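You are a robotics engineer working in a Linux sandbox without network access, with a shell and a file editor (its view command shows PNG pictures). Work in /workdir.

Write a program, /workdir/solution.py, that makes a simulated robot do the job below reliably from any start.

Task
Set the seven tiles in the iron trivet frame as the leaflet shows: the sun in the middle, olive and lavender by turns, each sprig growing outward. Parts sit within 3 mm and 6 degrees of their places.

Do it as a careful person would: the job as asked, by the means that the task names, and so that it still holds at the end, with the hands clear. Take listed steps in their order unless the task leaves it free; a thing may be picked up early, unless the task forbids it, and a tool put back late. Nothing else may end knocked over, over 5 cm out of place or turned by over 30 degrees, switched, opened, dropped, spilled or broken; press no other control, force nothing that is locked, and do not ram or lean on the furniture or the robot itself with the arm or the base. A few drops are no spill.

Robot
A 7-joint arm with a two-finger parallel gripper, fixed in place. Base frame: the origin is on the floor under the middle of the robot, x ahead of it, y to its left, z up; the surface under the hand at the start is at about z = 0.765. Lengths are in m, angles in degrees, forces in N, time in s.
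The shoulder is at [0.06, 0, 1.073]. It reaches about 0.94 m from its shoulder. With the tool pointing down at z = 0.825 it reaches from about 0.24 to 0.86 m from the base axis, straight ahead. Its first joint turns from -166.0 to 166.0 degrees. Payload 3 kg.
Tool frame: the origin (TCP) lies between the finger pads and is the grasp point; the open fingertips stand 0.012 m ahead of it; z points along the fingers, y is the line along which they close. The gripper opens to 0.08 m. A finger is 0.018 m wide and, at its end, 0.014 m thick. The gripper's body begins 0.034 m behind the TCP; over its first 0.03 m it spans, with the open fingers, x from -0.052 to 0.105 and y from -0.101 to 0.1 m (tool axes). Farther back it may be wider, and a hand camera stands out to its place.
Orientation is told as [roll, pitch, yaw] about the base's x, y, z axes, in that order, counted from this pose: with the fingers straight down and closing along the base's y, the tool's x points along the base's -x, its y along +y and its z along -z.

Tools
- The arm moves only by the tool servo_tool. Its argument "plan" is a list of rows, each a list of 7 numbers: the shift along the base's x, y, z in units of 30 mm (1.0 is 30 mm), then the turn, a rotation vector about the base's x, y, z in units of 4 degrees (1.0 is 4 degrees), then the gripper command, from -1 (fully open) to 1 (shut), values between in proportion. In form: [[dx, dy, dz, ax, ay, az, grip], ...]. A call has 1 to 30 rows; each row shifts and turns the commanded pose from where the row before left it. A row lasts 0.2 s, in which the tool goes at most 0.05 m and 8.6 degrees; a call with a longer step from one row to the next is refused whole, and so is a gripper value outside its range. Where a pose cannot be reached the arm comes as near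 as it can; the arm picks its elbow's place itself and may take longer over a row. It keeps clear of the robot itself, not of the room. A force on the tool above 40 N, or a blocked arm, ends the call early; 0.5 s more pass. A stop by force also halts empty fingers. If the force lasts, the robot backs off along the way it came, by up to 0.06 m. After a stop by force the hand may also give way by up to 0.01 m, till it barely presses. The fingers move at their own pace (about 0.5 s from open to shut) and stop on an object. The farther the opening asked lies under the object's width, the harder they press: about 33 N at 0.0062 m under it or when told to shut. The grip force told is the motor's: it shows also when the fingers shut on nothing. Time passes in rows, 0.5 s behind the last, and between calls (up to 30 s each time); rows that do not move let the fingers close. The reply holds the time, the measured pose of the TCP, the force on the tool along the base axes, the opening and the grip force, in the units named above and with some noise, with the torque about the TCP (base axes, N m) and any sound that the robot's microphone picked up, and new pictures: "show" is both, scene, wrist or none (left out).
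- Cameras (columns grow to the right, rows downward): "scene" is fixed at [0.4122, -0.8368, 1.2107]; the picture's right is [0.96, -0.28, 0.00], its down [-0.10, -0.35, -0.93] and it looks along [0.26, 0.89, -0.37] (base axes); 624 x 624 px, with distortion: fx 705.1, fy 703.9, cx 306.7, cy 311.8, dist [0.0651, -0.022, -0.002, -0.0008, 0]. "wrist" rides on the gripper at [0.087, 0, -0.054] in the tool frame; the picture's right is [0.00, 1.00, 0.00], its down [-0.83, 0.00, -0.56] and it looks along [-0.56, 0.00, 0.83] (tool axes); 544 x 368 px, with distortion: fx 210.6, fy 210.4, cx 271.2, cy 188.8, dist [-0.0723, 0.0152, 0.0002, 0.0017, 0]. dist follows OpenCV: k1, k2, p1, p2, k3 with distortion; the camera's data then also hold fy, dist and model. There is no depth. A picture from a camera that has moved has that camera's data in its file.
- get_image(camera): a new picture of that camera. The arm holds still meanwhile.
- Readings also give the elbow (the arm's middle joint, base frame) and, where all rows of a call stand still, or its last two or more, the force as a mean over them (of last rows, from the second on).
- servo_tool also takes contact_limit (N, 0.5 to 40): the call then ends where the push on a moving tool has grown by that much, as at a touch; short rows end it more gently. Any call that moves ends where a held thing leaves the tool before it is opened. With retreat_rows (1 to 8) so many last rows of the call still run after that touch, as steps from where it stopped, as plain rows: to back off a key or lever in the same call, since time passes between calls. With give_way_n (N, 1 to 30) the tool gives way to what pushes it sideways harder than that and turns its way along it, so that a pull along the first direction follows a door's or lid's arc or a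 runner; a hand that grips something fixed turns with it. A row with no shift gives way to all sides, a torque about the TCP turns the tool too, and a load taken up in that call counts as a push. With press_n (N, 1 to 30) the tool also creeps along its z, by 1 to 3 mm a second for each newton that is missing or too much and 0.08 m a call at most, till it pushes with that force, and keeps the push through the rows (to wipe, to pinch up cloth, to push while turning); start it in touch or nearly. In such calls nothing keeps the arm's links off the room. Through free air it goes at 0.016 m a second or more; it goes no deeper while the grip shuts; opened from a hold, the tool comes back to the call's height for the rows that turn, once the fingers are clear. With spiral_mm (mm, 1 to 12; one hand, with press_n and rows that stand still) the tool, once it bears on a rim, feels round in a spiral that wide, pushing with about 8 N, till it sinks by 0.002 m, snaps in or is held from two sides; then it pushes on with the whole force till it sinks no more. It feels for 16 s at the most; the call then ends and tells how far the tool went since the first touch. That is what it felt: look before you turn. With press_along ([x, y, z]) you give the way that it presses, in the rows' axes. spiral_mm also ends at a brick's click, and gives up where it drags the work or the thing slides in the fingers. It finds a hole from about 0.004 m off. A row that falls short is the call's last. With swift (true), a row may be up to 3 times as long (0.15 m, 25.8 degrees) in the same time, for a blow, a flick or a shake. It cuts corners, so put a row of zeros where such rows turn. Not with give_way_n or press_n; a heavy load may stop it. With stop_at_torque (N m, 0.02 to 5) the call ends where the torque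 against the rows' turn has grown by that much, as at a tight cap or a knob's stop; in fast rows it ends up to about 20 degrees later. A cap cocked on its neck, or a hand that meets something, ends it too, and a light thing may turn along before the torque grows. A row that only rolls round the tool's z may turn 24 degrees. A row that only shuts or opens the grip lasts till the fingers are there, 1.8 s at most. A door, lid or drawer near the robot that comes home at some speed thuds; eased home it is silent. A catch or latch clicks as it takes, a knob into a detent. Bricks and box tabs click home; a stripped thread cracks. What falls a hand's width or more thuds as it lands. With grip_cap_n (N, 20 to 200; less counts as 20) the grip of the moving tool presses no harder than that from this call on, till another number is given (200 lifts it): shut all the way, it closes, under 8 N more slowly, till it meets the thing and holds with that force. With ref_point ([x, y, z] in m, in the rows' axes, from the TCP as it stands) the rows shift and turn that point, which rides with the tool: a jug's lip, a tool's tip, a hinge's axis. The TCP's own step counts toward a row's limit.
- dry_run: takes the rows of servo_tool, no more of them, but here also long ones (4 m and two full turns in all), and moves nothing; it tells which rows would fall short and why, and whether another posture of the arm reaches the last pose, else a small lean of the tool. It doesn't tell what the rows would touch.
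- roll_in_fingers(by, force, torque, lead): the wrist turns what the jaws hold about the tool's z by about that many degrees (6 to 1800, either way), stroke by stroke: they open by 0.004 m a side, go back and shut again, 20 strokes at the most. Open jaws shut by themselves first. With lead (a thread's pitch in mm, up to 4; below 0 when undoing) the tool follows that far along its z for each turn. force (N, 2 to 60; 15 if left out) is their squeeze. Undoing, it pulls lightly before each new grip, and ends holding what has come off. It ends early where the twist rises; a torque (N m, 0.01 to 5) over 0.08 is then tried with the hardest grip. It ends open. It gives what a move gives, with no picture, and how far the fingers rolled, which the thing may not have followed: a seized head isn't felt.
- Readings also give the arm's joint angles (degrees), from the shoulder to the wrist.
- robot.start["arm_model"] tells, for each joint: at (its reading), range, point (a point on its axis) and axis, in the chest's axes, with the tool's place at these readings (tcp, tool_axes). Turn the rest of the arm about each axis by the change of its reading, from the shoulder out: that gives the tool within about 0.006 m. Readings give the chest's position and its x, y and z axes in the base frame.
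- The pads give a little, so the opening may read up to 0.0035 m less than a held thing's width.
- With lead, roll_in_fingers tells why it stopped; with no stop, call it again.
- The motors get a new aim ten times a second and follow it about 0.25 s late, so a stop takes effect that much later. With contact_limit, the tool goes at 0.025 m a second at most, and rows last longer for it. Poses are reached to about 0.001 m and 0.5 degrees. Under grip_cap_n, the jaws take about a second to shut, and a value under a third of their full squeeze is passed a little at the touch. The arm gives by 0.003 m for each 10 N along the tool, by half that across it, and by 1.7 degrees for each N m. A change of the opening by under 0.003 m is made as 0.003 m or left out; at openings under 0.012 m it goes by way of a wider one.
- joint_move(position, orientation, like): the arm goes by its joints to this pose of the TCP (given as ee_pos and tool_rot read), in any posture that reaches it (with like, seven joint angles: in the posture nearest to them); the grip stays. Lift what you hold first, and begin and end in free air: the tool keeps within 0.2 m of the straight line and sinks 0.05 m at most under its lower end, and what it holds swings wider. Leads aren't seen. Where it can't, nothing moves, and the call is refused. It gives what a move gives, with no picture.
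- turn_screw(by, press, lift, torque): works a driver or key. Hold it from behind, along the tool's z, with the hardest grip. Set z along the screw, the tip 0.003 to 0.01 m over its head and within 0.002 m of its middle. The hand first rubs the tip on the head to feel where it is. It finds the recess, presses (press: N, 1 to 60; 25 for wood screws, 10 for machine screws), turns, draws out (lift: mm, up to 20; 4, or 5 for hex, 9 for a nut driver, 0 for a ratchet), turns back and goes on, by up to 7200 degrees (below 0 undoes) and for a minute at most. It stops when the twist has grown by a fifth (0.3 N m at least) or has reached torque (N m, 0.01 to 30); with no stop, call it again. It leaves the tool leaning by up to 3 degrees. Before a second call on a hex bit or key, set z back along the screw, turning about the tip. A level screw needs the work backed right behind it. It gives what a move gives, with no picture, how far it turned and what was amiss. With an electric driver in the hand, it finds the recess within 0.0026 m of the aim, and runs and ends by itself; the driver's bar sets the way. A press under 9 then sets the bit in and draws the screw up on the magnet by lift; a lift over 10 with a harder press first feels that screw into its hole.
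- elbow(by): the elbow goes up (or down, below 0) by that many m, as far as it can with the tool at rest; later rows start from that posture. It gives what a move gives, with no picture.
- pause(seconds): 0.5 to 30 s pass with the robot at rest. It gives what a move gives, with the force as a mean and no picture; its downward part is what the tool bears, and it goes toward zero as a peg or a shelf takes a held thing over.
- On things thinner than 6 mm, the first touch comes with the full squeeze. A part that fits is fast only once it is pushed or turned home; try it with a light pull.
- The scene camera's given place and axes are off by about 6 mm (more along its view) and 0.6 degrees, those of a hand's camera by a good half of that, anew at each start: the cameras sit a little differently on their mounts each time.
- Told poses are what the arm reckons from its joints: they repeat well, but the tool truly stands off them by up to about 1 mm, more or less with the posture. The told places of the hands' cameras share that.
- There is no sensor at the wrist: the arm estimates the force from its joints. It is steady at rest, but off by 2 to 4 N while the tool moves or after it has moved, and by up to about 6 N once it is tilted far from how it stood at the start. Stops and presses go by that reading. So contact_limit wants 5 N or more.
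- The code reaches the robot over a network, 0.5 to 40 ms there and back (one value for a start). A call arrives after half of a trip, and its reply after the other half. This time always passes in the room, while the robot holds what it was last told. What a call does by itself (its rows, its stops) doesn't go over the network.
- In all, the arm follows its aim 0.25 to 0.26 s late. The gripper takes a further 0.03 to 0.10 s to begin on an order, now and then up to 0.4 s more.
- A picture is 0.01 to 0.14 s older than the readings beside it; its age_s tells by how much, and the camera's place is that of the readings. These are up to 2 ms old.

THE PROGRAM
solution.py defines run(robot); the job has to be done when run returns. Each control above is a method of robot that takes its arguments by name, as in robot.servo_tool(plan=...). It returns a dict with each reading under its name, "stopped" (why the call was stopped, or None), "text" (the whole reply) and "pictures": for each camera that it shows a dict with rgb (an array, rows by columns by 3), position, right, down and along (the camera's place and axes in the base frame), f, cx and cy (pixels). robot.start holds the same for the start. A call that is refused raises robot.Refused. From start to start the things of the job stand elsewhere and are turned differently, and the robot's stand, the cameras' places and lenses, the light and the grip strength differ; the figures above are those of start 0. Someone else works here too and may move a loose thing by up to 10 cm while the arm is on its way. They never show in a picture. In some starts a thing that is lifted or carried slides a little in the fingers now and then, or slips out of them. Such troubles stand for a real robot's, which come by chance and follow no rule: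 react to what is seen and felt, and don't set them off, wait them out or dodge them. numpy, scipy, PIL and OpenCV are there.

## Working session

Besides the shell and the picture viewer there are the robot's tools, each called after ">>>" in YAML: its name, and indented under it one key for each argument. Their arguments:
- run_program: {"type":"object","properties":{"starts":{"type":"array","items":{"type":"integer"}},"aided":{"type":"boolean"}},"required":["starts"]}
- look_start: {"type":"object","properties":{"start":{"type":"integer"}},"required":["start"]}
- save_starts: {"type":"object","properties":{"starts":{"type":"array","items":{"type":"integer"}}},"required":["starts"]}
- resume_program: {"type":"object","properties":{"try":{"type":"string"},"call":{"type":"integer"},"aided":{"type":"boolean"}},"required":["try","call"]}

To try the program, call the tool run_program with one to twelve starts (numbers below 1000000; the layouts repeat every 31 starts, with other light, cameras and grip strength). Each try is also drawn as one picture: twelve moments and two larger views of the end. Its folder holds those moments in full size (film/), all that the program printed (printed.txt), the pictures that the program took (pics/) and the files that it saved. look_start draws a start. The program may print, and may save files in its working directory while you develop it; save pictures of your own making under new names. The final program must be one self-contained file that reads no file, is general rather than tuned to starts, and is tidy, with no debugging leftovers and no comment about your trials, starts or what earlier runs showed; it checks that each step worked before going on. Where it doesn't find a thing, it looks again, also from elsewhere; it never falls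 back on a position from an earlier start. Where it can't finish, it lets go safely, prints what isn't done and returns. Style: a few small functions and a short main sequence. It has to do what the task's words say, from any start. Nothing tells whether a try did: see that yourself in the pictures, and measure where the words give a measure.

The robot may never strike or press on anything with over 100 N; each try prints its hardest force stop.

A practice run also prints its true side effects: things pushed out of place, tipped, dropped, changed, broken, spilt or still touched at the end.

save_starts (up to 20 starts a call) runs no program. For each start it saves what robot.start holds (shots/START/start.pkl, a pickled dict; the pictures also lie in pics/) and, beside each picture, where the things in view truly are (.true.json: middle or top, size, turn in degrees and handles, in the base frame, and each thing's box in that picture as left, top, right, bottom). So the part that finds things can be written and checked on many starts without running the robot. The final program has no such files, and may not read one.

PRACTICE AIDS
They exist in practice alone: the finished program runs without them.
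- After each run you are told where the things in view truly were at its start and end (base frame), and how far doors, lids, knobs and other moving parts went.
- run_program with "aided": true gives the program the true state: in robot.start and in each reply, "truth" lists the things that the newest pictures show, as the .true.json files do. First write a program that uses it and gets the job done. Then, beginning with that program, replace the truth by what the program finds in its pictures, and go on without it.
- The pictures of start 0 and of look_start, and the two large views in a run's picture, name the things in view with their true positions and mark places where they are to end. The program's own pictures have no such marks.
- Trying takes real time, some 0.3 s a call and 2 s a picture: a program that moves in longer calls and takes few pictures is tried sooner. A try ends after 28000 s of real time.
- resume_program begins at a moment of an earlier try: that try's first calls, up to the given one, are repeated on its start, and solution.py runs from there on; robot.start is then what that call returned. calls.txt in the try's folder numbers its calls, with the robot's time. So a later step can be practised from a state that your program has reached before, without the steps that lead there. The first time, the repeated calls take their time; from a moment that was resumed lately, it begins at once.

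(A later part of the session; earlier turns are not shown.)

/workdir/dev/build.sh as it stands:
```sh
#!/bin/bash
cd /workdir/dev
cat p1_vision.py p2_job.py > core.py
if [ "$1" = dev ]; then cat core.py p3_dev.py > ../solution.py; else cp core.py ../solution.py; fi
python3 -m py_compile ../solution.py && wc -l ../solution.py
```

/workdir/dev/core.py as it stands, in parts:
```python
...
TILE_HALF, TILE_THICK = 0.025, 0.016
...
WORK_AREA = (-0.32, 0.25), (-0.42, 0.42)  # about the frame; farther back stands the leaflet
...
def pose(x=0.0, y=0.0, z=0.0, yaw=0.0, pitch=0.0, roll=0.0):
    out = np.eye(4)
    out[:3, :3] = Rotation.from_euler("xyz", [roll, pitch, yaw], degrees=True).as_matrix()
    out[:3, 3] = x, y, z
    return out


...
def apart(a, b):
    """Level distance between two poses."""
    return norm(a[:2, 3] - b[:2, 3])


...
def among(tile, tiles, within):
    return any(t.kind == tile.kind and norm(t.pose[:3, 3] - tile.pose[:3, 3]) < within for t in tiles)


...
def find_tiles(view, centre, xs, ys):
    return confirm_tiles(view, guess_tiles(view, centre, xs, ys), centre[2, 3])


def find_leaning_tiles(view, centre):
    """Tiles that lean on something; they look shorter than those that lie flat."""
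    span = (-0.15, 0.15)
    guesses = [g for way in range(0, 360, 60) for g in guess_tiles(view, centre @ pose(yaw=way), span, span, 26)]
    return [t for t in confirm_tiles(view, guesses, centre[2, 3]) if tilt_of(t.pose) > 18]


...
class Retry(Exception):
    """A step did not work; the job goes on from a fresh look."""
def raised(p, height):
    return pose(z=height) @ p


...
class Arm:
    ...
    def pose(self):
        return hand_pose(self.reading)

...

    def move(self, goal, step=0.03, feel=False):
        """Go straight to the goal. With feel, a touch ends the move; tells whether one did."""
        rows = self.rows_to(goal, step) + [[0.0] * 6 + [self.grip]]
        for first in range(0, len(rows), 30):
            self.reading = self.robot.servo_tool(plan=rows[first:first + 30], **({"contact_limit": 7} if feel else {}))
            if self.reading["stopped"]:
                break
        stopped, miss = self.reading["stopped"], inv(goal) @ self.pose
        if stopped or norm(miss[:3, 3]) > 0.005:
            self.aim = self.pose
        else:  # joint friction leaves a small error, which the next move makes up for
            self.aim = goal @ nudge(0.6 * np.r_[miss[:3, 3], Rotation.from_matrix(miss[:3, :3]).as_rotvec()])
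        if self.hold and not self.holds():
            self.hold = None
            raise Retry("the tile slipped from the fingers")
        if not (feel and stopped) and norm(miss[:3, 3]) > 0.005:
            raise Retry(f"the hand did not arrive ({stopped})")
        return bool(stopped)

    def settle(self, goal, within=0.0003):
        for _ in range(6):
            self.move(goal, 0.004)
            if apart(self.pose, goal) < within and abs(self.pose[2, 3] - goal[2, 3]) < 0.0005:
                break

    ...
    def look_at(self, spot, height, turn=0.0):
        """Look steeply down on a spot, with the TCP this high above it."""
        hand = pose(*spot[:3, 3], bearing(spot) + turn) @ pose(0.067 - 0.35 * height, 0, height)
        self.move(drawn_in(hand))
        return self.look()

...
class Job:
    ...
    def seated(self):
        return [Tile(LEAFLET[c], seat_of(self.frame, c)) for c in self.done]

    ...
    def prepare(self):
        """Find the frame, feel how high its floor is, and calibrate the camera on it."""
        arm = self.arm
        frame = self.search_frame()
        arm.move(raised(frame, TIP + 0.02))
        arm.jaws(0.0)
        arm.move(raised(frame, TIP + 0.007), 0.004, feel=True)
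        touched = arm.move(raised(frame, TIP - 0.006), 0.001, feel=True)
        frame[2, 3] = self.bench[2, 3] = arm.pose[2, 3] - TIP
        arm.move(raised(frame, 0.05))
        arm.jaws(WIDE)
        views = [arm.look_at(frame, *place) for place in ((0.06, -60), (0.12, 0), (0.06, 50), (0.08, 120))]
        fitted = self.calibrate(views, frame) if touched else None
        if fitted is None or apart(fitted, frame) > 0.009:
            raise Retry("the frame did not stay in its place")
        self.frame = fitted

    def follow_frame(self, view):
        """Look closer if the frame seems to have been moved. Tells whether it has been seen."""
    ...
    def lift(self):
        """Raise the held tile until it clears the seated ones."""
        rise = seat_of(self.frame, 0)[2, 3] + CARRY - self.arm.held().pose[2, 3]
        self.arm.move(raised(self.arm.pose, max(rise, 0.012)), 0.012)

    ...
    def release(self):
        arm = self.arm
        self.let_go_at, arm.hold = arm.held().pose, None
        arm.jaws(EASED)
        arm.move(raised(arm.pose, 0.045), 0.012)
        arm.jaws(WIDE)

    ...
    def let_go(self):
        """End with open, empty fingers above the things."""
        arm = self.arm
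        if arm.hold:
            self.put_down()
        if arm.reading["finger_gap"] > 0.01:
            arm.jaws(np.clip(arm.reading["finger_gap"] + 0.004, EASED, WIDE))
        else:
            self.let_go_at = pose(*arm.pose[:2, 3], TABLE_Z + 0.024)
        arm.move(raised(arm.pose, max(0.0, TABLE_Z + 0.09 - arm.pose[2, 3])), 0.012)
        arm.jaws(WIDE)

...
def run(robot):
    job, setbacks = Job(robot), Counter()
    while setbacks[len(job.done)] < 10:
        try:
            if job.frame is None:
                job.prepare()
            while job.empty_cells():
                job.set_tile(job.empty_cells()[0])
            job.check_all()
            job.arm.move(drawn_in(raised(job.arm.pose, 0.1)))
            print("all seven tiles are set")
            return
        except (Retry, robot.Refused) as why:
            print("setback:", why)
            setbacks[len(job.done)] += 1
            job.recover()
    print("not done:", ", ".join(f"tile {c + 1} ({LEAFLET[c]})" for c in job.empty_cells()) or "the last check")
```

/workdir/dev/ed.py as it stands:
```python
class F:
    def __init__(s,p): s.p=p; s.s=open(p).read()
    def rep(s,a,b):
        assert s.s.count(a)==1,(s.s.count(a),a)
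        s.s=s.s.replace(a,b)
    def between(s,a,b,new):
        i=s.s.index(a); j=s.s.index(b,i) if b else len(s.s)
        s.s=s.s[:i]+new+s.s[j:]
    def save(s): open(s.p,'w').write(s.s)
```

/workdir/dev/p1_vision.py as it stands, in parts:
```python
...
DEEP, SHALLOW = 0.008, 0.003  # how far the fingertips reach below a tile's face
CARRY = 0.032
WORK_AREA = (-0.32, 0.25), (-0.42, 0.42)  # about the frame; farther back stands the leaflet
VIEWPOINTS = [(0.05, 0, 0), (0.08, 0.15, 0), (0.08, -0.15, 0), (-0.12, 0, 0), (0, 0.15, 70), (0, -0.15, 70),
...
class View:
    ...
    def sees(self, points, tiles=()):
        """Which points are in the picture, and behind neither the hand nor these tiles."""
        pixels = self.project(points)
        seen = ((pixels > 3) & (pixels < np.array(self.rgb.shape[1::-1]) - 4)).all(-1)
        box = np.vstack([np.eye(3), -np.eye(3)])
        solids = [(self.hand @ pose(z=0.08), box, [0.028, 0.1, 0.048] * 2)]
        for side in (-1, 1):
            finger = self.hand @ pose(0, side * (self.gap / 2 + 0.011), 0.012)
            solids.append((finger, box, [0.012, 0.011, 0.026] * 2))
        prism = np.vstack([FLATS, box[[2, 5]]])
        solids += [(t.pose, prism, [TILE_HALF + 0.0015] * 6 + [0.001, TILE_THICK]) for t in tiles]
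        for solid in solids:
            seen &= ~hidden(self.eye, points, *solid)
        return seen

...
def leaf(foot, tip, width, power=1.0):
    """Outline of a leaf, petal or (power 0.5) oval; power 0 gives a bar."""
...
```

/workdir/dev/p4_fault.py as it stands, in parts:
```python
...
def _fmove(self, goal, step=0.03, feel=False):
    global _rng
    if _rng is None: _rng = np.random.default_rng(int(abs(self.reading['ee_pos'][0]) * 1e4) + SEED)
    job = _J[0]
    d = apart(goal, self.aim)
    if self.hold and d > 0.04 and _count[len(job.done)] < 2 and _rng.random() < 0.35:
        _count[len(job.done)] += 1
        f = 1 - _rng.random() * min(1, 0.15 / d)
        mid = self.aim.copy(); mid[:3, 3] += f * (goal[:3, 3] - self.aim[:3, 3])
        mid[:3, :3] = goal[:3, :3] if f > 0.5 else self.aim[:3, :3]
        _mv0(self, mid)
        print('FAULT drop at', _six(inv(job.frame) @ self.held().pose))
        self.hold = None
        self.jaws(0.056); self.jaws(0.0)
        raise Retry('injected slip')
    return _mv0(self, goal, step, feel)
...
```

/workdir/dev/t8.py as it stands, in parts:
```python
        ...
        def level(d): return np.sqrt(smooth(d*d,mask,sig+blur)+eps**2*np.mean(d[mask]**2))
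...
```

```bash
cd /workdir/dev && python3 - <<'E'
from ed import F
f=F('p2_job.py')
f.between('''        tiles, frame_seen = [], False
        for place in places:''','''        raise Retry(f"no loose {kind}''','''        tiles, frame_seen, level = [], False, raised(self.bench, TILE_THICK - 0.002)
        for spot, height, turn in places:
            view = self.arm.look_at(spot, height, turn)
            frame_seen |= self.follow_frame(view)
            for tile in find_tiles(view, level, *WORK_AREA) + find_leaning_tiles(view, pose(*spot[:2, 3], level[2, 3])):
                tiles += [] if among(tile, tiles, 0.025) else [tile]
            self.loose = [t for t in tiles if not among(t, self.seated(), 0.014)]
            sought = [t for t in self.loose if spot is not self.let_go_at or apart(t.pose, spot) < 0.12]
            if frame_seen and any(t.kind == kind for t in sought):
                return
''')
f.save()
E
./build.sh dev; cat p4_fault.py >> ../solution.py; python3 -m pyflakes core.py; awk 'length>120' core.py; grep -v '^$' ../runs/012_start3/printed.txt | sed -n 1,16p | cut -c1-260
```

```text
889 ../solution.py
            shapes += [(95, leaf(root, root + 20 * d, 0.9, 0)), (110, leaf(root + 18.6 * d, root + 38.3 * d, 5.0, 0.12))]
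     0.7 look #0
     3.9 move [ 599.3  110.6 1017. ] wt 0 err [-0.4 -0.5  0.3]  False gap 0.08 [-1.3, 1.5, -1.4]  
     4.6 look #1
     6.4 move [642.5 114.8 897. ] wt 0 err [-0.4 -0.  -0.1]  False gap 0.08 [-0.8, -1.2, -0.2]  
     7.2 look #2
     8.9 move [618.8 109.9 809. ] wt -12 err [-0.3 -0.1  0. ]  False gap 0.08 [-0.9, -0.4, -0.8]  
    10.0 jaws 0.0 0.0 32.2
    11.5 move [618.8 109.9 796. ] wt -12 err [-0.5  0.2 -0.4] feel False gap 0.0 [0.6, -1.0, 0.6]  
    13.9 move [618.8 109.9 783. ] wt -12 err [0.  0.  6.4] feel True gap 0.0 [-0.6, 1.0, -0.5] stopped in row 10: the force on the tool passed its limit at 40 N (the readings are from after the stop); the  
    15.0 move [618.8 109.9 827.4] wt -12 err [0. 0. 0.]  False gap 0.0 [-0.2, 0.2, -2.2]  
    16.1 jaws 0.08 0.0796 0.1
    18.3 move [649.   75.2 837.4] wt -56 err [0.1 0.2 0.1]  False gap 0.0796 [-1.3, -0.1, -0.4]  
    19.0 look #3
    21.6 move [643.3 114.7 897.4] wt 0 err [ 0.1 -0.2  0.2]  False gap 0.0796 [-0.2, -1.1, -2.1]  
    22.3 look #4
    24.6 move [641.  150.1 837.4] wt 47 err [ 0.2 -0.1 -0.1]  False gap 0.0796 [0.2, -0.5, 0.1]  
python3.13: No module named pyflakes
```

```bash
cd /workdir && grep -h 'feel True' runs/0{08,09,10,11,12}*/printed.txt | sed 's/.*\] \(stopped.*\)/\1/' | sed 's/row [0-9]*/row N/' | cut -c1-130 | sort | uniq -c | sort -rn | head; ls runs/012_start3; grep -n -i 'force' runs/012_start3/calls.txt | head; sed -n 1,14p runs/012_start3/calls.txt | cut -c1-250
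```

```text
     95 stopped in row N: the force on the tool changed by as much as was asked; the commanded pose now lies on the r 
     31 stopped in row N: the force on the tool changed by as much as was asked; the commanded pose now lies on the ro 
      1 stopped in row N: the force on the tool passed its limit at 40 N (the readings are from after the stop); the c 
      1 stopped in row N: the force on the tool passed its limit at 40 N (the readings are from after the stop); the  
calls.txt
film
film.png
log.pkl
pics
printed.txt
solution.py
1 0.7 s servo_tool
2 3.9 s servo_tool
3 4.6 s servo_tool
4 6.4 s servo_tool
5 7.2 s servo_tool
6 8.9 s servo_tool
7 10.0 s servo_tool
8 11.5 s servo_tool
9 13.9 s servo_tool
10 15.0 s servo_tool
11 16.1 s servo_tool
12 18.3 s servo_tool
13 19.0 s servo_tool
14 21.6 s servo_tool
```

```bash
cd /workdir/dev && python3 - <<'E'
from ed import F
import re
f=F('p2_job.py')
print(f.s.count(', 0.001, feel=True'), f.s.count(', 0.004, feel=True'), f.s.count(', 0.012)'))
f.s=f.s.replace(', 0.001, feel=True',', CREEP, feel=True').replace(', 0.004, feel=True',', SLOW, feel=True')
f.rep('self.move(goal, 0.004)','self.move(goal, SLOW)')
f.rep('max(rise, 0.012)), 0.012)','max(rise, 0.012)), STEADY)')
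f.rep('raised(arm.pose, 0.045), 0.012)','raised(arm.pose, 0.045), STEADY)')
f.rep('arm.pose[2, 3])), 0.012)','arm.pose[2, 3])), STEADY)')
f.rep('def move(self, goal, step=0.03, feel=False)','def move(self, goal, step=BRISK, feel=False)')
f.save()
f=F('p1_vision.py')
f.rep('CARRY = 0.032\n','CARRY = 0.032  # a carried tile\'s height above its seat\nBRISK, STEADY, SLOW, CREEP = 0.03, 0.012, 0.004, 0.0005  # travel per row\n')
f.rep('''            shapes += [(95, leaf(root, root + 20 * d, 0.9, 0)), (110, leaf(root + 18.6 * d, root + 38.3 * d, 5.0, 0.12))]
''','''            shapes += [(95, leaf(root, root + 20 * d, 0.9, 0)), (110, leaf(root + 18.6 * d, root + 38.3 * d, 5, 0.12))]
''')
f.save()
E
./build.sh dev; cat p4_fault.py >> ../solution.py; awk 'length>120' core.py
```

```text
3 4 5
890 ../solution.py
```

>>> run_program:
  starts: [6,7,9,11]
  aided: true

```text
start 6: the program ran to its end; ended at 672 s after 398 calls; force stops 0; side effects: none; picture: runs/013_start6/film.png
truly, at the start (base frame, m): iron trivet frame middle [0.62, 0.058, 0.773], turned -91.0 degrees; sun tile middle [0.62, -0.104, 0.781], turned -80.0 degrees; olive tile middle [0.583, 0.235, 0.781], turned -41.0 degrees; lavender tile middle [0.55, -0.156, 0.781], turned -160.0 degrees; olive tile middle [0.69, -0.16, 0.781], turned 25.0 degrees; lavender tile middle [0.679, 0.278, 0.781], turned -131.0 degrees; olive tile middle [0.76, -0.107, 0.781], turned -65.0 degrees; lavender tile middle [0.773, 0.229, 0.781], turned 164.0 degrees
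truly, at the end (base frame, m): iron trivet frame middle [0.62, 0.058, 0.773], turned -91.0 degrees; sun tile middle [0.62, 0.058, 0.785], turned -90.0 degrees; olive tile middle [0.675, 0.056, 0.785], turned -91.0 degrees; lavender tile middle [0.648, 0.104, 0.785], turned -31.0 degrees; olive tile middle [0.594, 0.106, 0.785], turned 27.0 degrees; lavender tile middle [0.566, 0.059, 0.785], turned 88.0 degrees; olive tile middle [0.592, 0.012, 0.785], turned 148.0 degrees; lavender tile middle [0.647, 0.011, 0.785], turned -152.0 degrees; painted tile tray middle [0.678, 0.253, 0.771], turned -91.0 degrees; painted tile tray middle [0.655, -0.132, 0.771], turned -90.0 degrees; trivet leaflet middle [0.997, 0.076, 0.898], turned -93.0 degrees
0
SITS 3 True 0.99 [ 0.4 -0.8 -0.5 -0.3  0.3 -2.2] truth oli d=[-0.6 -0.4 -0.1] dyaw 0.1 tilt 0
SITS 4 True 0.97 [-0.6  0.2 -0.1  0.  -2.3 -0.3] truth lav d=[-0.3 -1.2  0.3] dyaw 1.0 tilt 0
SITS 5 True 0.99 [-1.1  0.5 -0.7  0.7  0.3 -0.2] truth oli d=[ 0.7 -0.9 -0.3] dyaw 1.1 tilt 0
SITS 6 True 0.96 [-0.3  1.2 -0.1  0.4  0.6 -0.2] truth lav d=[ 0.1 -0.3  0.3] dyaw 1.1 tilt 0
   672.2 move [661.6  61.8 947.5] wt 0 err [-0.3  0.1  0.6]  False gap 0.0802 [0.6, 0.9, -0.7]  
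all seven tiles are set

start 7: the program ran to its end; ended at 589 s after 340 calls; force stops 0; side effects: none; picture: runs/013_start7/film.png
truly, at the start (base frame, m): iron trivet frame middle [0.62, 0.058, 0.773], turned -91.0 degrees; sun tile middle [0.63, -0.108, 0.781], turned -81.0 degrees; olive tile middle [0.583, 0.235, 0.781], turned -41.0 degrees; lavender tile middle [0.56, -0.161, 0.781], turned -161.0 degrees; olive tile middle [0.699, -0.165, 0.781], turned 24.0 degrees; lavender tile middle [0.679, 0.278, 0.781], turned -131.0 degrees; olive tile middle [0.77, -0.113, 0.781], turned -66.0 degrees; lavender tile middle [0.773, 0.229, 0.781], turned 164.0 degrees; painted tile tray middle [0.678, 0.253, 0.771], turned -91.0 degrees; painted tile tray middle [0.665, -0.137, 0.771], turned -91.0 degrees
truly, at the end (base frame, m): iron trivet frame middle [0.62, 0.058, 0.773], turned -91.0 degrees; sun tile middle [0.62, 0.058, 0.785], turned -90.0 degrees; olive tile middle [0.674, 0.056, 0.785], turned -90.0 degrees; lavender tile middle [0.648, 0.105, 0.785], turned -31.0 degrees; olive tile middle [0.594, 0.105, 0.785], turned 29.0 degrees; lavender tile middle [0.646, 0.01, 0.785], turned -154.0 degrees; olive tile middle [0.592, 0.012, 0.785], turned 149.0 degrees; lavender tile middle [0.565, 0.059, 0.785], turned 88.0 degrees; painted tile tray middle [0.678, 0.253, 0.771], turned -91.0 degrees; painted tile tray middle [0.665, -0.137, 0.771], turned -91.0 degrees; trivet leaflet middle [0.996, 0.102, 0.898], turned -78.0 degrees
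7  63.9 842.5] wt -0 err [0.  0.3 0.6]  False gap 0.0799 [1.7, 0.8, -0.9]  
   586.6 look #78
SITS 4 True 0.97 [-0.1 -0.2 -0.  -0.1 -1.4 -0.7] truth lav d=[-0.4 -0.4 -0.5] dyaw 0.5 tilt 0
SITS 5 True 0.99 [-0.7 -0.  -0.6  0.3  0.3 -0.1] truth oli d=[-0.6 -0.6 -1.1] dyaw 0.0 tilt 0
SITS 6 True 0.98 [ 0.   0.3 -0.3  0.1  0.8 -2.9] truth lav d=[-0.2 -0.  -0.8] dyaw 0.3 tilt 0
   588.6 move [613.8  64.2 942.9] wt -0 err [ 0.4 -0.3  0.3]  False gap 0.0799 [0.4, -0.4, -0.8]  
all seven tiles are set

start 9: the program ran to its end; ended at 649 s after 383 calls; force stops 0; side effects: none; picture: runs/013_start9/film.png
truly, at the start (base frame, m): iron trivet frame middle [0.625, 0.054, 0.773], turned -92.0 degrees; sun tile middle [0.636, -0.111, 0.781], turned -81.0 degrees; olive tile middle [0.583, 0.235, 0.781], turned -41.0 degrees; lavender tile middle [0.564, -0.162, 0.781], turned -161.0 degrees; olive tile middle [0.704, -0.168, 0.781], turned 24.0 degrees; lavender tile middle [0.69, 0.291, 0.781], turned 100.0 degrees; olive tile middle [0.775, -0.117, 0.781], turned -66.0 degrees; lavender tile middle [0.793, 0.261, 0.781], turned -116.0 degrees; painted tile tray middle [0.678, 0.253, 0.771], turned -91.0 degrees; flower bunch middle [0.769, 0.575, 1.019], turned 180.0 degrees
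truly, at the end (base frame, m): iron trivet frame middle [0.625, 0.054, 0.773], turned -92.0 degrees; sun tile middle [0.625, 0.054, 0.785], turned -92.0 degrees; olive tile middle [0.679, 0.052, 0.785], turned -93.0 degrees; lavender tile middle [0.654, 0.1, 0.785], turned -33.0 degrees; olive tile middle [0.6, 0.102, 0.785], turned 27.0 degrees; lavender tile middle [0.57, 0.057, 0.785], turned 87.0 degrees; olive tile middle [0.596, 0.008, 0.785], turned 147.0 degrees; lavender tile middle [0.65, 0.005, 0.785], turned -152.0 degrees; painted tile tray middle [0.678, 0.253, 0.771], turned -91.0 degrees; painted tile tray middle [0.67, -0.142, 0.771], turned -91.0 degrees; trivet leaflet middle [1.011, 0.013, 0.898], turned -91.0 degrees

SITS 3 True 0.99 [-0.1  0.3 -0.8 -0.   0.2 -0.3] truth oli d=[-0.9  0.1 -0.7] dyaw 0.2 tilt 0
SITS 4 True 0.98 [ 0.8 -0.  -0.2 -0.2 -1.7 -0.3] truth lav d=[-0.7 -0.5 -0.1] dyaw 0.2 tilt 0
SITS 5 True 0.99 [-0.   0.4 -0.9  0.4  0.2  0. ] truth oli d=[-0.4 -0.1 -0.8] dyaw 0.6 tilt 0
SITS 6 True 0.98 [ 0.3 -0.4 -0.5  0.   0.8  1.1] truth lav d=[-0.5  0.3 -0.4] dyaw 0.6 tilt 0
   649.3 move [667.4  57.8 947.4] wt 0 err [ 0.4 -0.1 -0.3]  False gap 0.0799 [1.1, -0.7, -1.9]  
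all seven tiles are set

start 11: the program ran to its end; ended at 598 s after 340 calls; force stops 0; side effects: none; picture: runs/013_start11/film.png
truly, at the start (base frame, m): iron trivet frame middle [0.62, 0.008, 0.773], turned -91.0 degrees; sun tile middle [0.636, -0.16, 0.781], turned -81.0 degrees; olive tile middle [0.583, 0.185, 0.781], turned -41.0 degrees; lavender tile middle [0.564, -0.212, 0.781], turned -161.0 degrees; olive tile middle [0.704, -0.218, 0.781], turned 24.0 degrees; lavender tile middle [0.679, 0.228, 0.781], turned -131.0 degrees; olive tile middle [0.776, -0.166, 0.781], turned -66.0 degrees; lavender tile middle [0.773, 0.179, 0.781], turned 164.0 degrees; painted tile tray middle [0.678, 0.203, 0.771], turned -91.0 degrees
truly, at the end (base frame, m): iron trivet frame middle [0.62, 0.008, 0.773], turned -91.0 degrees; sun tile middle [0.62, 0.008, 0.785], turned -91.0 degrees; olive tile middle [0.674, 0.007, 0.785], turned -91.0 degrees; lavender tile middle [0.648, 0.055, 0.785], turned -32.0 degrees; olive tile middle [0.594, 0.055, 0.785], turned 28.0 degrees; lavender tile middle [0.566, 0.009, 0.785], turned 91.0 degrees; olive tile middle [0.592, -0.039, 0.785], turned 149.0 degrees; lavender tile middle [0.646, -0.04, 0.785], turned -152.0 degrees; painted tile tray middle [0.678, 0.203, 0.771], turned -91.0 degrees; painted tile tray middle [0.67, -0.189, 0.771], turned -91.0 degrees; trivet leaflet middle [0.995, -0.021, 0.898], turned -93.0 degrees
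SITS 3 True 0.99 [-0.4 -0.4 -0.5 -0.3  0.3 -0.5] truth oli d=[-0.1 -0.2 -0.1] dyaw 0.5 tilt 0
SITS 4 True 0.97 [-0.6 -0.2 -0.2 -0.1 -2.5  1.9] truth lav d=[-0.  -0.6  0.2] dyaw -0.1 tilt 0
SITS 5 True 0.99 [-0.1  1.  -0.8  0.6  0.4  0.2] truth oli d=[ 0.7 -0.8 -0.4] dyaw 0.2 tilt 0
SITS 6 True 0.97 [-0.2 -0.4 -0.3  0.2  0.6 -0.8] truth lav d=[-0.2 -0.4  0.1] dyaw 0.3 tilt 0
   597.9 move [662.3   7.8 947.7] wt -0 err [-0.2 -0.1 -0.4]  False gap 0.0799 [1.9, -0.3, 2.0]  
all seven tiles are set
```

```bash
cd /workdir; for s in 6 7 9 11; do echo == $s; grep -E 'FAULT|setback|set tile|while|not done' runs/013_start$s/printed.txt | cut -c1-110 | sed 's/set tile \(.\) of 7.*/T\1/; s/setback: //; s/injected slip//' | tr '\n' ';' | sed 's/  */ /g'; echo; done
```

```text
== 6
FAULT drop at [36.3 -3.5 47.8 -0.1 -0.3 0.2];;FAULT misplace [ 0.3 -1.9 9.7 0. 0.1 -2.4];T1;FAULT drop at [53.5 75.1 48. 0.3 0.1 0.3];;FAULT drop at [93.4 23.1 48.3 0. 0.7 0.3];;T2;FAULT drop at [26.5 85.6 48.1 0.1 0.3 60.6];;the tile slipped from the fingers;T3;FAULT drop at [-24.3 45.3 47.9 0.2 0. 120. ];;FAULT drop at [-23.2 46.1 47.5 3.5 -6.2 119.9];;T4;FAULT drop at [-18.2 22. 47.6 -0.1 -0.6 180. ];;FAULT drop at [-47. 5.3 48.3 0.4 -0. 179.6];;T5;FAULT drop at [ -5.9 -105.4 48.9 0.1 -0.1 -119.6];;FAULT drop at [ -18.9 -48.9 48. 0.4 -0. -120. ];;FAULT misplace [ 2.9 -2.5 10.2 -0.1 -0.2 5.6];T6;FAULT misplace [-0.2 1.7 9.9 -0. -0. 1.2];T7;
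== 7
FAULT drop at [ 23. -103.4 47.6 -0.1 0.1 11.2];;FAULT misplace [-0.2 -3.1 9.8 0. 0.1 0.5];T1;FAULT drop at [48.3 79.6 47.4 0.1 0. -0. ];;FAULT drop at [57.6 72.4 48.1 -0.3 -0.1 -0.3];;T2;FAULT drop at [ 9.5 28.9 48.2 0.2 -0.1 59.6];;the lavender tile is not where it was seen;FAULT drop at [19.3 58.4 47.9 -5.2 22.8 46. ];;T3;T4;the tile slipped from the fingers;FAULT drop at [ 20.1 55. 47.4 0.3 -0.1 -179.9];;FAULT misplace [ 1.6 -2.3 9.9 -0.1 -0.1 -2. ];T5;T6;FAULT misplace [ 0.9 2. 10.3 -0.3 -0.1 1.1];T7;
== 9
FAULT drop at [37.7 22.5 48.2 -0. 0.7 0.2];;FAULT drop at [40.5 23.2 49.2 0.5 0.8 -0.1];;T1;T2;FAULT drop at [26.4 75.7 47.8 0.3 0.5 60. ];;FAULT misplace [ 2.4 -1.1 9.3 0.1 -0.1 2.6];the tile is not down in its cell;the tile slipped from the fingers;T3;T4;T5;FAULT drop at [ -26.7 -95.3 47.5 0.5 0.4 -119.8];;T6;FAULT drop at [ 74.4 -58.7 47.8 0.2 -0.3 -59.8];;a finger touched something beside the tile;the tile slipped from the fingers;FAULT misplace [-0.7 2.4 9.7 0.4 0.8 6.6];T7;
== 11
FAULT drop at [ 36.9 -23.7 47.7 0. 0. 0.1];;T1;a finger touched something beside the tile;FAULT drop at [65.5 70.8 48.1 0.2 0.1 0.1];;a finger touched something beside the tile;the tile needs another grip;FAULT drop at [-169. 18.6 49.8 -0.2 0.4 -23.7];while letting go: ;T2;FAULT drop at [27.5 79.5 47.8 0.1 0.6 60.5];;FAULT drop at [27.7 52.8 47.4 0.1 0. 60. ];;T3;FAULT drop at [ 56.6 -113.9 47.6 0.2 -0.1 115.1];;T4;FAULT misplace [-2.3 -0.7 10. 0.2 0. 0.3];T5;T6;FAULT misplace [-0.6 -1.7 9.6 -0.2 -0.1 0.3];T7;
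```

```bash
cd /workdir/dev && ./build.sh && python3 - <<'E'
import ast,re
src=open('/workdir/solution.py').read()
t=ast.parse(src)
names=set()
for n in ast.walk(t):
    if isinstance(n,(ast.FunctionDef,ast.ClassDef)): names.add(n.name)
    if isinstance(n,ast.Name) and isinstance(n.ctx,ast.Store): names.add(n.id)
    if isinstance(n,ast.alias): names.add(n.asname or n.name)
print('used once:',[n for n in names if len(re.findall(r'\b'+re.escape(n)+r'\b',src))<2])
print('truth' in src, 'open(' in src, 'pickle' in src)
print(sorted([(n.end_lineno-n.lineno+1,n.name) for n in ast.walk(t) if isinstance(n,ast.FunctionDef)])[-8:])
E
```

```text
838 ../solution.py
used once: ['run']
False False False
[(17, 'cork_edges'), (17, 'run'), (18, 'insert'), (18, 'move'), (19, 'pick'), (24, 'motif'), (26, 'fit_frame'), (26, 'fit_tile')]
```

>>> run_program:
  starts: [43,44,46,49,50,55,57,58,59,62]

```text
start 43: the program ran to its end; ended at 426 s after 242 calls; force stops 0; side effects: none; picture: runs/014_start43/film.png
truly, at the start (base frame, m): iron trivet frame middle [0.62, 0.058, 0.773], turned -91.0 degrees; sun tile middle [0.636, -0.11, 0.781], turned -81.0 degrees; olive tile middle [0.585, 0.255, 0.781], turned -39.0 degrees; lavender tile middle [0.564, -0.162, 0.781], turned -161.0 degrees; olive tile middle [0.704, -0.168, 0.781], turned 24.0 degrees; lavender tile middle [0.683, 0.278, 0.781], turned -116.0 degrees; olive tile middle [0.776, -0.116, 0.781], turned -66.0 degrees; lavender tile middle [0.775, 0.257, 0.781], turned 166.0 degrees; painted tile tray middle [0.67, -0.139, 0.771], turned -91.0 degrees; painted tile tray middle [0.68, 0.277, 0.771], turned -89.0 degrees
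truly, at the end (base frame, m): iron trivet frame middle [0.62, 0.058, 0.773], turned -91.0 degrees; sun tile middle [0.621, 0.058, 0.785], turned -91.0 degrees; olive tile middle [0.674, 0.057, 0.785], turned -92.0 degrees; lavender tile middle [0.566, 0.059, 0.785], turned 88.0 degrees; olive tile middle [0.594, 0.106, 0.785], turned 28.0 degrees; lavender tile middle [0.649, 0.104, 0.785], turned -31.0 degrees; olive tile middle [0.592, 0.011, 0.785], turned 148.0 degrees; lavender tile middle [0.646, 0.01, 0.785], turned -151.0 degrees; painted tile tray middle [0.67, -0.139, 0.771], turned -91.0 degrees; painted tile tray middle [0.68, 0.277, 0.771], turned -89.0 degrees; trivet leaflet middle [1.006, 0.1, 0.898], turned -97.0 degrees
set tile 1 of 7 (sun)
set tile 2 of 7 (olive)
set tile 3 of 7 (lavender)
set tile 4 of 7 (olive)
setback: the tile slipped from the fingers
set tile 5 of 7 (lavender)
setback: the tile slipped from the fingers
set tile 6 of 7 (olive)
set tile 7 of 7 (lavender)
all seven tiles are set

start 44: the program ran to its end; ended at 371 s after 214 calls; force stops 1, the hardest at 40 N; side effects: none; picture: runs/014_start44/film.png
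truly, at the start (base frame, m): iron trivet frame middle [0.62, 0.008, 0.773], turned -91.0 degrees; sun tile middle [0.636, -0.16, 0.781], turned -81.0 degrees; olive tile middle [0.583, 0.185, 0.781], turned -41.0 degrees; lavender tile middle [0.564, -0.212, 0.781], turned -161.0 degrees; olive tile middle [0.704, -0.218, 0.781], turned 24.0 degrees; lavender tile middle [0.679, 0.228, 0.781], turned -131.0 degrees; olive tile middle [0.776, -0.166, 0.781], turned -66.0 degrees; lavender tile middle [0.773, 0.179, 0.781], turned 164.0 degrees; painted tile tray middle [0.67, -0.189, 0.771], turned -91.0 degrees
truly, at the end (base frame, m): iron trivet frame middle [0.553, 0.013, 0.773], turned -88.0 degrees; sun tile middle [0.553, 0.013, 0.785], turned -88.0 degrees; olive tile middle [0.608, 0.015, 0.785], turned -88.0 degrees; lavender tile middle [0.578, 0.061, 0.785], turned -28.0 degrees; olive tile middle [0.524, 0.059, 0.785], turned 32.0 degrees; lavender tile middle [0.498, 0.011, 0.785], turned 92.0 degrees; olive tile middle [0.528, -0.035, 0.785], turned 152.0 degrees; lavender tile middle [0.581, -0.033, 0.785], turned -148.0 degrees; painted tile tray middle [0.678, 0.203, 0.771], turned -91.0 degrees; painted tile tray middle [0.67, -0.189, 0.771], turned -91.0 degrees; trivet leaflet middle [1.011, -0.001, 0.898], turned -95.0 degrees
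setback: the frame did not stay in its place
set tile 1 of 7 (sun)
set tile 2 of 7 (olive)
set tile 3 of 7 (lavender)
set tile 4 of 7 (olive)
set tile 5 of 7 (lavender)
set tile 6 of 7 (olive)
set tile 7 of 7 (lavender)
all seven tiles are set

start 46: the program ran to its end; ended at 376 s after 213 calls; force stops 0; side effects: none; picture: runs/014_start46/film.png
truly, at the start (base frame, m): iron trivet frame middle [0.468, 0.479, 0.773], turned -46.0 degrees; sun tile middle [0.598, 0.371, 0.781], turned -36.0 degrees; olive tile middle [0.317, 0.578, 0.781], turned 4.0 degrees; lavender tile middle [0.584, 0.285, 0.781], turned -116.0 degrees; olive tile middle [0.687, 0.379, 0.781], turned 69.0 degrees; lavender tile middle [0.354, 0.676, 0.781], turned -86.0 degrees; olive tile middle [0.701, 0.466, 0.781], turned -21.0 degrees; lavender tile middle [0.455, 0.708, 0.781], turned -151.0 degrees
truly, at the end (base frame, m): iron trivet frame middle [0.468, 0.479, 0.773], turned -46.0 degrees; sun tile middle [0.468, 0.479, 0.785], turned -46.0 degrees; olive tile middle [0.508, 0.517, 0.785], turned -46.0 degrees; lavender tile middle [0.455, 0.533, 0.785], turned 13.0 degrees; olive tile middle [0.416, 0.495, 0.785], turned 74.0 degrees; lavender tile middle [0.429, 0.442, 0.785], turned 134.0 degrees; olive tile middle [0.481, 0.426, 0.785], turned -166.0 degrees; lavender tile middle [0.521, 0.464, 0.785], turned -106.0 degrees; painted tile tray middle [0.371, 0.658, 0.771], turned -46.0 degrees; painted tile tray middle [0.643, 0.375, 0.771], turned -46.0 degrees; trivet leaflet middle [0.686, 0.763, 0.898], turned -47.0 degrees
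setback: the sun tile is not where it was seen
set tile 1 of 7 (sun)
set tile 2 of 7 (olive)
set tile 3 of 7 (lavender)
set tile 4 of 7 (olive)
set tile 5 of 7 (lavender)
set tile 6 of 7 (olive)
set tile 7 of 7 (lavender)
all seven tiles are set

start 49: the program ran to its end; ended at 388 s after 227 calls; force stops 0; side effects: none; picture: runs/014_start49/film.png
truly, at the start (base frame, m): iron trivet frame middle [0.62, 0.008, 0.773], turned -91.0 degrees; sun tile middle [0.632, -0.158, 0.781], turned -82.0 degrees; olive tile middle [0.581, 0.194, 0.781], turned -41.0 degrees; lavender tile middle [0.561, -0.209, 0.781], turned -162.0 degrees; olive tile middle [0.701, -0.216, 0.781], turned 23.0 degrees; lavender tile middle [0.677, 0.238, 0.781], turned -131.0 degrees; olive tile middle [0.772, -0.166, 0.781], turned -67.0 degrees; lavender tile middle [0.771, 0.19, 0.781], turned 164.0 degrees
truly, at the end (base frame, m): iron trivet frame middle [0.62, 0.008, 0.773], turned -91.0 degrees; sun tile middle [0.62, 0.008, 0.785], turned -91.0 degrees; olive tile middle [0.674, 0.007, 0.785], turned -92.0 degrees; lavender tile middle [0.649, 0.054, 0.785], turned -31.0 degrees; olive tile middle [0.594, 0.055, 0.785], turned 29.0 degrees; lavender tile middle [0.565, 0.009, 0.785], turned 89.0 degrees; olive tile middle [0.592, -0.04, 0.785], turned 149.0 degrees; lavender tile middle [0.647, -0.041, 0.785], turned -151.0 degrees; painted tile tray middle [0.666, -0.187, 0.771], turned -92.0 degrees; painted tile tray middle [0.676, 0.213, 0.771], turned -91.0 degrees; trivet leaflet middle [1.005, 0.013, 0.898], turned -87.0 degrees
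set tile 1 of 7 (sun)
set tile 2 of 7 (olive)
set tile 3 of 7 (lavender)
set tile 4 of 7 (olive)
set tile 5 of 7 (lavender)
setback: the olive tile is not where it was seen
set tile 6 of 7 (olive)
set tile 7 of 7 (lavender)
all seven tiles are set

start 50: the program ran to its end; ended at 530 s after 291 calls; force stops 0; side effects: none; picture: runs/014_start50/film.png
truly, at the start (base frame, m): iron trivet frame middle [0.62, -0.042, 0.773], turned -91.0 degrees; sun tile middle [0.636, -0.211, 0.781], turned -81.0 degrees; olive tile middle [0.583, 0.135, 0.781], turned -41.0 degrees; lavender tile middle [0.564, -0.262, 0.781], turned -161.0 degrees; olive tile middle [0.704, -0.268, 0.781], turned 24.0 degrees; lavender tile middle [0.679, 0.178, 0.781], turned -131.0 degrees; olive tile middle [0.775, -0.217, 0.781], turned -66.0 degrees; lavender tile middle [0.773, 0.129, 0.781], turned 164.0 degrees; flower bunch middle [0.769, 0.475, 1.019], turned 180.0 degrees; painted tile tray middle [0.678, 0.153, 0.771], turned -91.0 degrees; flower jug middle [0.751, 0.496, 0.866], turned 130.0 degrees
truly, at the end (base frame, m): iron trivet frame middle [0.62, -0.042, 0.773], turned -91.0 degrees; sun tile middle [0.62, -0.042, 0.785], turned -91.0 degrees; olive tile middle [0.592, -0.089, 0.785], turned 148.0 degrees; lavender tile middle [0.649, 0.004, 0.785], turned -31.0 degrees; olive tile middle [0.594, 0.005, 0.785], turned 29.0 degrees; lavender tile middle [0.566, -0.041, 0.785], turned 88.0 degrees; olive tile middle [0.675, -0.044, 0.785], turned -91.0 degrees; lavender tile middle [0.646, -0.09, 0.785], turned -153.0 degrees; painted tile tray middle [0.67, -0.239, 0.771], turned -91.0 degrees; painted tile tray middle [0.679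, 0.154, 0.771], turned -91.0 degrees; trivet leaflet middle [0.987, -0.011, 0.898], turned -86.0 degrees
truly, parts that move: giftbox right inner wall turns from 90 (shut) to 0 (open) degrees: 0 at the start, 0 to 0 on the way, 0 at the end
setback: the sun tile is not where it was seen
setback: the tile slipped from the fingers
setback: the tile slipped from the fingers
set tile 1 of 7 (sun)
set tile 2 of 7 (olive)
set tile 3 of 7 (lavender)
set tile 4 of 7 (olive)
set tile 5 of 7 (lavender)
set tile 6 of 7 (olive)
setback: the tile slipped from the fingers
setback: a finger touched something beside the tile
setback: a finger touched something beside the tile
setback: the tile needs another grip
set tile 7 of 7 (lavender)
all seven tiles are set

start 55: the program ran to its end; ended at 418 s after 237 calls; force stops 0; side effects: none; picture: runs/014_start55/film.png
truly, at the start (base frame, m): iron trivet frame middle [0.468, 0.48, 0.773], turned -46.0 degrees; sun tile middle [0.583, 0.356, 0.781], turned -36.0 degrees; olive tile middle [0.316, 0.578, 0.781], turned 4.0 degrees; lavender tile middle [0.57, 0.27, 0.781], turned -116.0 degrees; olive tile middle [0.672, 0.365, 0.781], turned 69.0 degrees; lavender tile middle [0.354, 0.676, 0.781], turned -86.0 degrees; olive tile middle [0.685, 0.452, 0.781], turned -21.0 degrees; lavender tile middle [0.455, 0.708, 0.781], turned -151.0 degrees; painted tile tray middle [0.371, 0.658, 0.771], turned -46.0 degrees
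truly, at the end (base frame, m): iron trivet frame middle [0.506, 0.492, 0.773], turned -48.0 degrees; sun tile middle [0.506, 0.492, 0.785], turned -47.0 degrees; olive tile middle [0.547, 0.529, 0.785], turned -48.0 degrees; lavender tile middle [0.494, 0.545, 0.785], turned 12.0 degrees; olive tile middle [0.454, 0.509, 0.785], turned 72.0 degrees; lavender tile middle [0.466, 0.456, 0.785], turned 132.0 degrees; olive tile middle [0.518, 0.439, 0.785], turned -168.0 degrees; lavender tile middle [0.558, 0.475, 0.785], turned -107.0 degrees; painted tile tray middle [0.627, 0.361, 0.771], turned -46.0 degrees; painted tile tray middle [0.371, 0.658, 0.771], turned -46.0 degrees; trivet leaflet middle [0.734, 0.766, 0.898], turned -51.0 degrees
setback: the frame did not stay in its place
set tile 1 of 7 (sun)
set tile 2 of 7 (olive)
set tile 3 of 7 (lavender)
set tile 4 of 7 (olive)
setback: the tile slipped from the fingers
set tile 5 of 7 (lavender)
set tile 6 of 7 (olive)
set tile 7 of 7 (lavender)
all seven tiles are set

start 57: the program ran to its end; ended at 345 s after 202 calls; force stops 0; side effects: none; picture: runs/014_start57/film.png
truly, at the start (base frame, m): iron trivet frame middle [0.62, 0.008, 0.773], turned -91.0 degrees; sun tile middle [0.636, -0.16, 0.781], turned -81.0 degrees; olive tile middle [0.583, 0.185, 0.781], turned -41.0 degrees; lavender tile middle [0.564, -0.212, 0.781], turned -161.0 degrees; olive tile middle [0.704, -0.218, 0.781], turned 24.0 degrees; lavender tile middle [0.679, 0.228, 0.781], turned -131.0 degrees; olive tile middle [0.776, -0.166, 0.781], turned -66.0 degrees; lavender tile middle [0.761, 0.183, 0.781], turned 1.0 degrees; painted tile tray middle [0.67, -0.189, 0.771], turned -91.0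 degrees
truly, at the end (base frame, m): iron trivet frame middle [0.62, 0.008, 0.773], turned -91.0 degrees; sun tile middle [0.62, 0.008, 0.785], turned -92.0 degrees; olive tile middle [0.675, 0.007, 0.785], turned -91.0 degrees; lavender tile middle [0.648, 0.055, 0.785], turned -31.0 degrees; olive tile middle [0.594, 0.056, 0.785], turned 29.0 degrees; lavender tile middle [0.647, -0.04, 0.785], turned -152.0 degrees; olive tile middle [0.592, -0.039, 0.785], turned 149.0 degrees; lavender tile middle [0.565, 0.01, 0.785], turned 89.0 degrees; painted tile tray middle [0.678, 0.203, 0.771], turned -91.0 degrees; painted tile tray middle [0.67, -0.189, 0.771], turned -91.0 degrees; trivet leaflet middle [0.976, 0.026, 0.898], turned -98.0 degrees
set tile 1 of 7 (sun)
set tile 2 of 7 (olive)
set tile 3 of 7 (lavender)
set tile 4 of 7 (olive)
set tile 5 of 7 (lavender)
set tile 6 of 7 (olive)
set tile 7 of 7 (lavender)
all seven tiles are set

start 58: the program ran to its end; ended at 436 s after 252 calls; force stops 0; side effects: none; picture: runs/014_start58/film.png
truly, at the start (base frame, m): iron trivet frame middle [0.62, -0.042, 0.773], turned -91.0 degrees; sun tile middle [0.636, -0.21, 0.781], turned -81.0 degrees; olive tile middle [0.583, 0.135, 0.781], turned -41.0 degrees; lavender tile middle [0.564, -0.262, 0.781], turned -161.0 degrees; olive tile middle [0.704, -0.268, 0.781], turned 24.0 degrees; lavender tile middle [0.678, 0.168, 0.781], turned -101.0 degrees; olive tile middle [0.776, -0.216, 0.781], turned -66.0 degrees; lavender tile middle [0.773, 0.129, 0.781], turned 164.0 degrees
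truly, at the end (base frame, m): iron trivet frame middle [0.703, -0.06, 0.773], turned -89.0 degrees; sun tile middle [0.703, -0.06, 0.785], turned -89.0 degrees; olive tile middle [0.676, -0.108, 0.785], turned 151.0 degrees; lavender tile middle [0.649, -0.061, 0.785], turned 91.0 degrees; olive tile middle [0.675, -0.014, 0.785], turned 31.0 degrees; lavender tile middle [0.73, -0.013, 0.785], turned -29.0 degrees; olive tile middle [0.757, -0.06, 0.785], turned -89.0 degrees; lavender tile middle [0.731, -0.107, 0.785], turned -149.0 degrees; trivet leaflet middle [0.956, -0.073, 0.898], turned -93.0 degrees; painted tile tray middle [0.67, -0.239, 0.771], turned -91.0 degrees; painted tile tray middle [0.678, 0.153, 0.771], turned -91.0 degrees
setback: the frame did not stay in its place
setback: the tile slipped from the fingers
set tile 1 of 7 (sun)
set tile 2 of 7 (olive)
set tile 3 of 7 (lavender)
set tile 4 of 7 (olive)
set tile 5 of 7 (lavender)
setback: the tile slipped from the fingers
set tile 6 of 7 (olive)
set tile 7 of 7 (lavender)
all seven tiles are set

start 59: the program ran to its end; ended at 347 s after 200 calls; force stops 0; side effects: none; picture: runs/014_start59/film.png
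truly, at the start (base frame, m): iron trivet frame middle [0.62, 0.008, 0.773], turned -91.0 degrees; sun tile middle [0.636, -0.16, 0.781], turned -81.0 degrees; olive tile middle [0.583, 0.185, 0.781], turned -41.0 degrees; lavender tile middle [0.564, -0.212, 0.781], turned -161.0 degrees; olive tile middle [0.704, -0.218, 0.781], turned 24.0 degrees; lavender tile middle [0.679, 0.228, 0.781], turned -131.0 degrees; olive tile middle [0.776, -0.166, 0.781], turned -66.0 degrees; lavender tile middle [0.773, 0.179, 0.781], turned 164.0 degrees; painted tile tray middle [0.678, 0.203, 0.771], turned -91.0 degrees; flower bunch middle [0.769, 0.526, 1.019], turned 180.0 degrees
truly, at the end (base frame, m): iron trivet frame middle [0.62, 0.008, 0.773], turned -91.0 degrees; sun tile middle [0.621, 0.008, 0.785], turned -92.0 degrees; olive tile middle [0.675, 0.007, 0.785], turned -92.0 degrees; lavender tile middle [0.648, 0.054, 0.785], turned -32.0 degrees; olive tile middle [0.593, 0.056, 0.785], turned 29.0 degrees; lavender tile middle [0.566, 0.01, 0.785], turned 89.0 degrees; olive tile middle [0.592, -0.039, 0.785], turned 149.0 degrees; lavender tile middle [0.646, -0.039, 0.785], turned -150.0 degrees; painted tile tray middle [0.67, -0.189, 0.771], turned -91.0 degrees; painted tile tray middle [0.678, 0.203, 0.771], turned -91.0 degrees; trivet leaflet middle [0.987, 0.055, 0.898], turned -101.0 degrees
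set tile 1 of 7 (sun)
set tile 2 of 7 (olive)
set tile 3 of 7 (lavender)
set tile 4 of 7 (olive)
set tile 5 of 7 (lavender)
set tile 6 of 7 (olive)
set tile 7 of 7 (lavender)
all seven tiles are set

start 62: the program ran to its end; ended at 370 s after 208 calls; force stops 0; side effects: none; picture: runs/014_start62/film.png
truly, at the start (base frame, m): iron trivet frame middle [0.62, -0.042, 0.773], turned -91.0 degrees; sun tile middle [0.636, -0.21, 0.781], turned -81.0 degrees; olive tile middle [0.583, 0.135, 0.781], turned -41.0 degrees; lavender tile middle [0.564, -0.262, 0.781], turned -161.0 degrees; olive tile middle [0.704, -0.268, 0.781], turned 24.0 degrees; lavender tile middle [0.673, 0.171, 0.781], turned 35.0 degrees; olive tile middle [0.776, -0.216, 0.781], turned -66.0 degrees; lavender tile middle [0.767, 0.151, 0.781], turned 18.0 degrees; painted tile tray middle [0.678, 0.153, 0.771], turned -91.0 degrees
truly, at the end (base frame, m): iron trivet frame middle [0.62, -0.042, 0.773], turned -91.0 degrees; sun tile middle [0.62, -0.042, 0.785], turned -92.0 degrees; olive tile middle [0.592, -0.089, 0.785], turned 148.0 degrees; lavender tile middle [0.648, 0.005, 0.785], turned -32.0 degrees; olive tile middle [0.594, 0.006, 0.785], turned 29.0 degrees; lavender tile middle [0.566, -0.041, 0.785], turned 89.0 degrees; olive tile middle [0.675, -0.043, 0.785], turned -91.0 degrees; lavender tile middle [0.646, -0.09, 0.785], turned -151.0 degrees; painted tile tray middle [0.67, -0.239, 0.771], turned -91.0 degrees; painted tile tray middle [0.678, 0.153, 0.771], turned -91.0 degrees; trivet leaflet middle [0.98, -0.066, 0.898], turned -94.0 degrees
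set tile 1 of 7 (sun)
setback: the olive tile is not where it was seen
set tile 2 of 7 (olive)
set tile 3 of 7 (lavender)
set tile 4 of 7 (olive)
set tile 5 of 7 (lavender)
set tile 6 of 7 (olive)
set tile 7 of 7 (lavender)
all seven tiles are set
```

```bash
cd /workdir/dev && cat > chk.py <<'E'
import sys,numpy as np
def check(line):
    name,*parts=[p.split() for p in line.split(';')]
    fx,fy,fyaw=map(float,parts[0]); worst=[0,0]; used=set(); ok=True
    for kind,x,y,z,yaw in parts[1:]:
        x,y,z,yaw=map(float,(x,y,z,yaw))
        if kind=='s': d=np.hypot(x-fx,y-fy); a=(yaw-fyaw+30)%60-30; k=-1
        else:
            c=[(np.hypot(x-fx-.0545*np.cos(np.radians(fyaw+90+60*k)),y-fy-.0545*np.sin(np.radians(fyaw+90+60*k))),k) for k in range(6)]
            d,k=min(c); a=(yaw-fyaw-60*k+180)%360-180; ok&=(kind=='o')==(k%2==0)
        used.add(k); ok&=abs(z-.785)<.0011; worst=[max(worst[0],d*1e3),max(worst[1],abs(a))]
    print(name[0],'OK' if ok and len(used)==7 and worst[0]<3 and worst[1]<6 else 'BAD','worst %.1f mm %.0f deg'%tuple(worst))
for l in sys.stdin:
    if l.strip(): check(l)
E
python3 chk.py <<'E'
43; .62 .058 -91; s .621 .058 .785 -91; o .674 .057 .785 -92; l .566 .059 .785 88; o .594 .106 .785 28; l .649 .104 .785 -31; o .592 .011 .785 148; l .646 .01 .785 -151
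44; .553 .013 -88; s .553 .013 .785 -88; o .608 .015 .785 -88; l .578 .061 .785 -28; o .524 .059 .785 32; l .498 .011 .785 92; o .528 -.035 .785 152; l .581 -.033 .785 -148
46; .468 .479 -46; s .468 .479 .785 -46; o .508 .517 .785 -46; l .455 .533 .785 13; o .416 .495 .785 74; l .429 .442 .785 134; o .481 .426 .785 -166; l .521 .464 .785 -106
49; .62 .008 -91; s .62 .008 .785 -91; o .674 .007 .785 -92; l .649 .054 .785 -31; o .594 .055 .785 29; l .565 .009 .785 89; o .592 -.04 .785 149; l .647 -.041 .785 -151
50; .62 -.042 -91; s .62 -.042 .785 -91; o .592 -.089 .785 148; l .649 .004 .785 -31; o .594 .005 .785 29; l .566 -.041 .785 88; o .675 -.044 .785 -91; l .646 -.09 .785 -153
55; .506 .492 -48; s .506 .492 .785 -47; o .547 .529 .785 -48; l .494 .545 .785 12; o .454 .509 .785 72; l .466 .456 .785 132; o .518 .439 .785 -168; l .558 .475 .785 -107
57; .62 .008 -91; s .62 .008 .785 -92; o .675 .007 .785 -91; l .648 .055 .785 -31; o .594 .056 .785 29; l .647 -.04 .785 -152; o .592 -.039 .785 149; l .565 .01 .785 89
58; .703 -.06 -89; s .703 -.06 .785 -89; o .676 -.108 .785 151; l .649 -.061 .785 91; o .675 -.014 .785 31; l .73 -.013 .785 -29; o .757 -.06 .785 -89; l .731 -.107 .785 -149
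59; .62 .008 -91; s .621 .008 .785 -92; o .675 .007 .785 -92; l .648 .054 .785 -32; o .593 .056 .785 29; l .566 .01 .785 89; o .592 -.039 .785 149; l .646 -.039 .785 -150
62; .62 -.042 -91; s .62 -.042 .785 -92; o .592 -.089 .785 148; l .648 .005 .785 -32; o .594 .006 .785 29; l .566 -.041 .785 89; o .675 -.043 .785 -91; l .646 -.09 .785 -151
E
cp ../solution.py good_014.py; ls ../runs/014_start44 ../runs/014_start44/film; grep -n -v 's servo_tool$' ../runs/014_start44/calls.txt | head
```

```text
43 OK worst 1.2 mm 1 deg
44 OK worst 0.9 mm 0 deg
46 OK worst 1.1 mm 1 deg
49 OK worst 1.5 mm 1 deg
50 OK worst 1.2 mm 2 deg
55 OK worst 0.7 mm 1 deg
57 OK worst 1.2 mm 1 deg
58 OK worst 1.1 mm 0 deg
59 OK worst 1.2 mm 1 deg
62 OK worst 0.5 mm 1 deg
../runs/014_start44:
calls.txt
film
film.png
pics
printed.txt
solution.py

../runs/014_start44/film:
00_0s.png
01_17s.png
02_40s.png
03_58s.png
04_86s.png
05_105s.png
06_136s.png
07_170s.png
08_219s.png
09_265s.png
10_327s.png
11_371s.png
```

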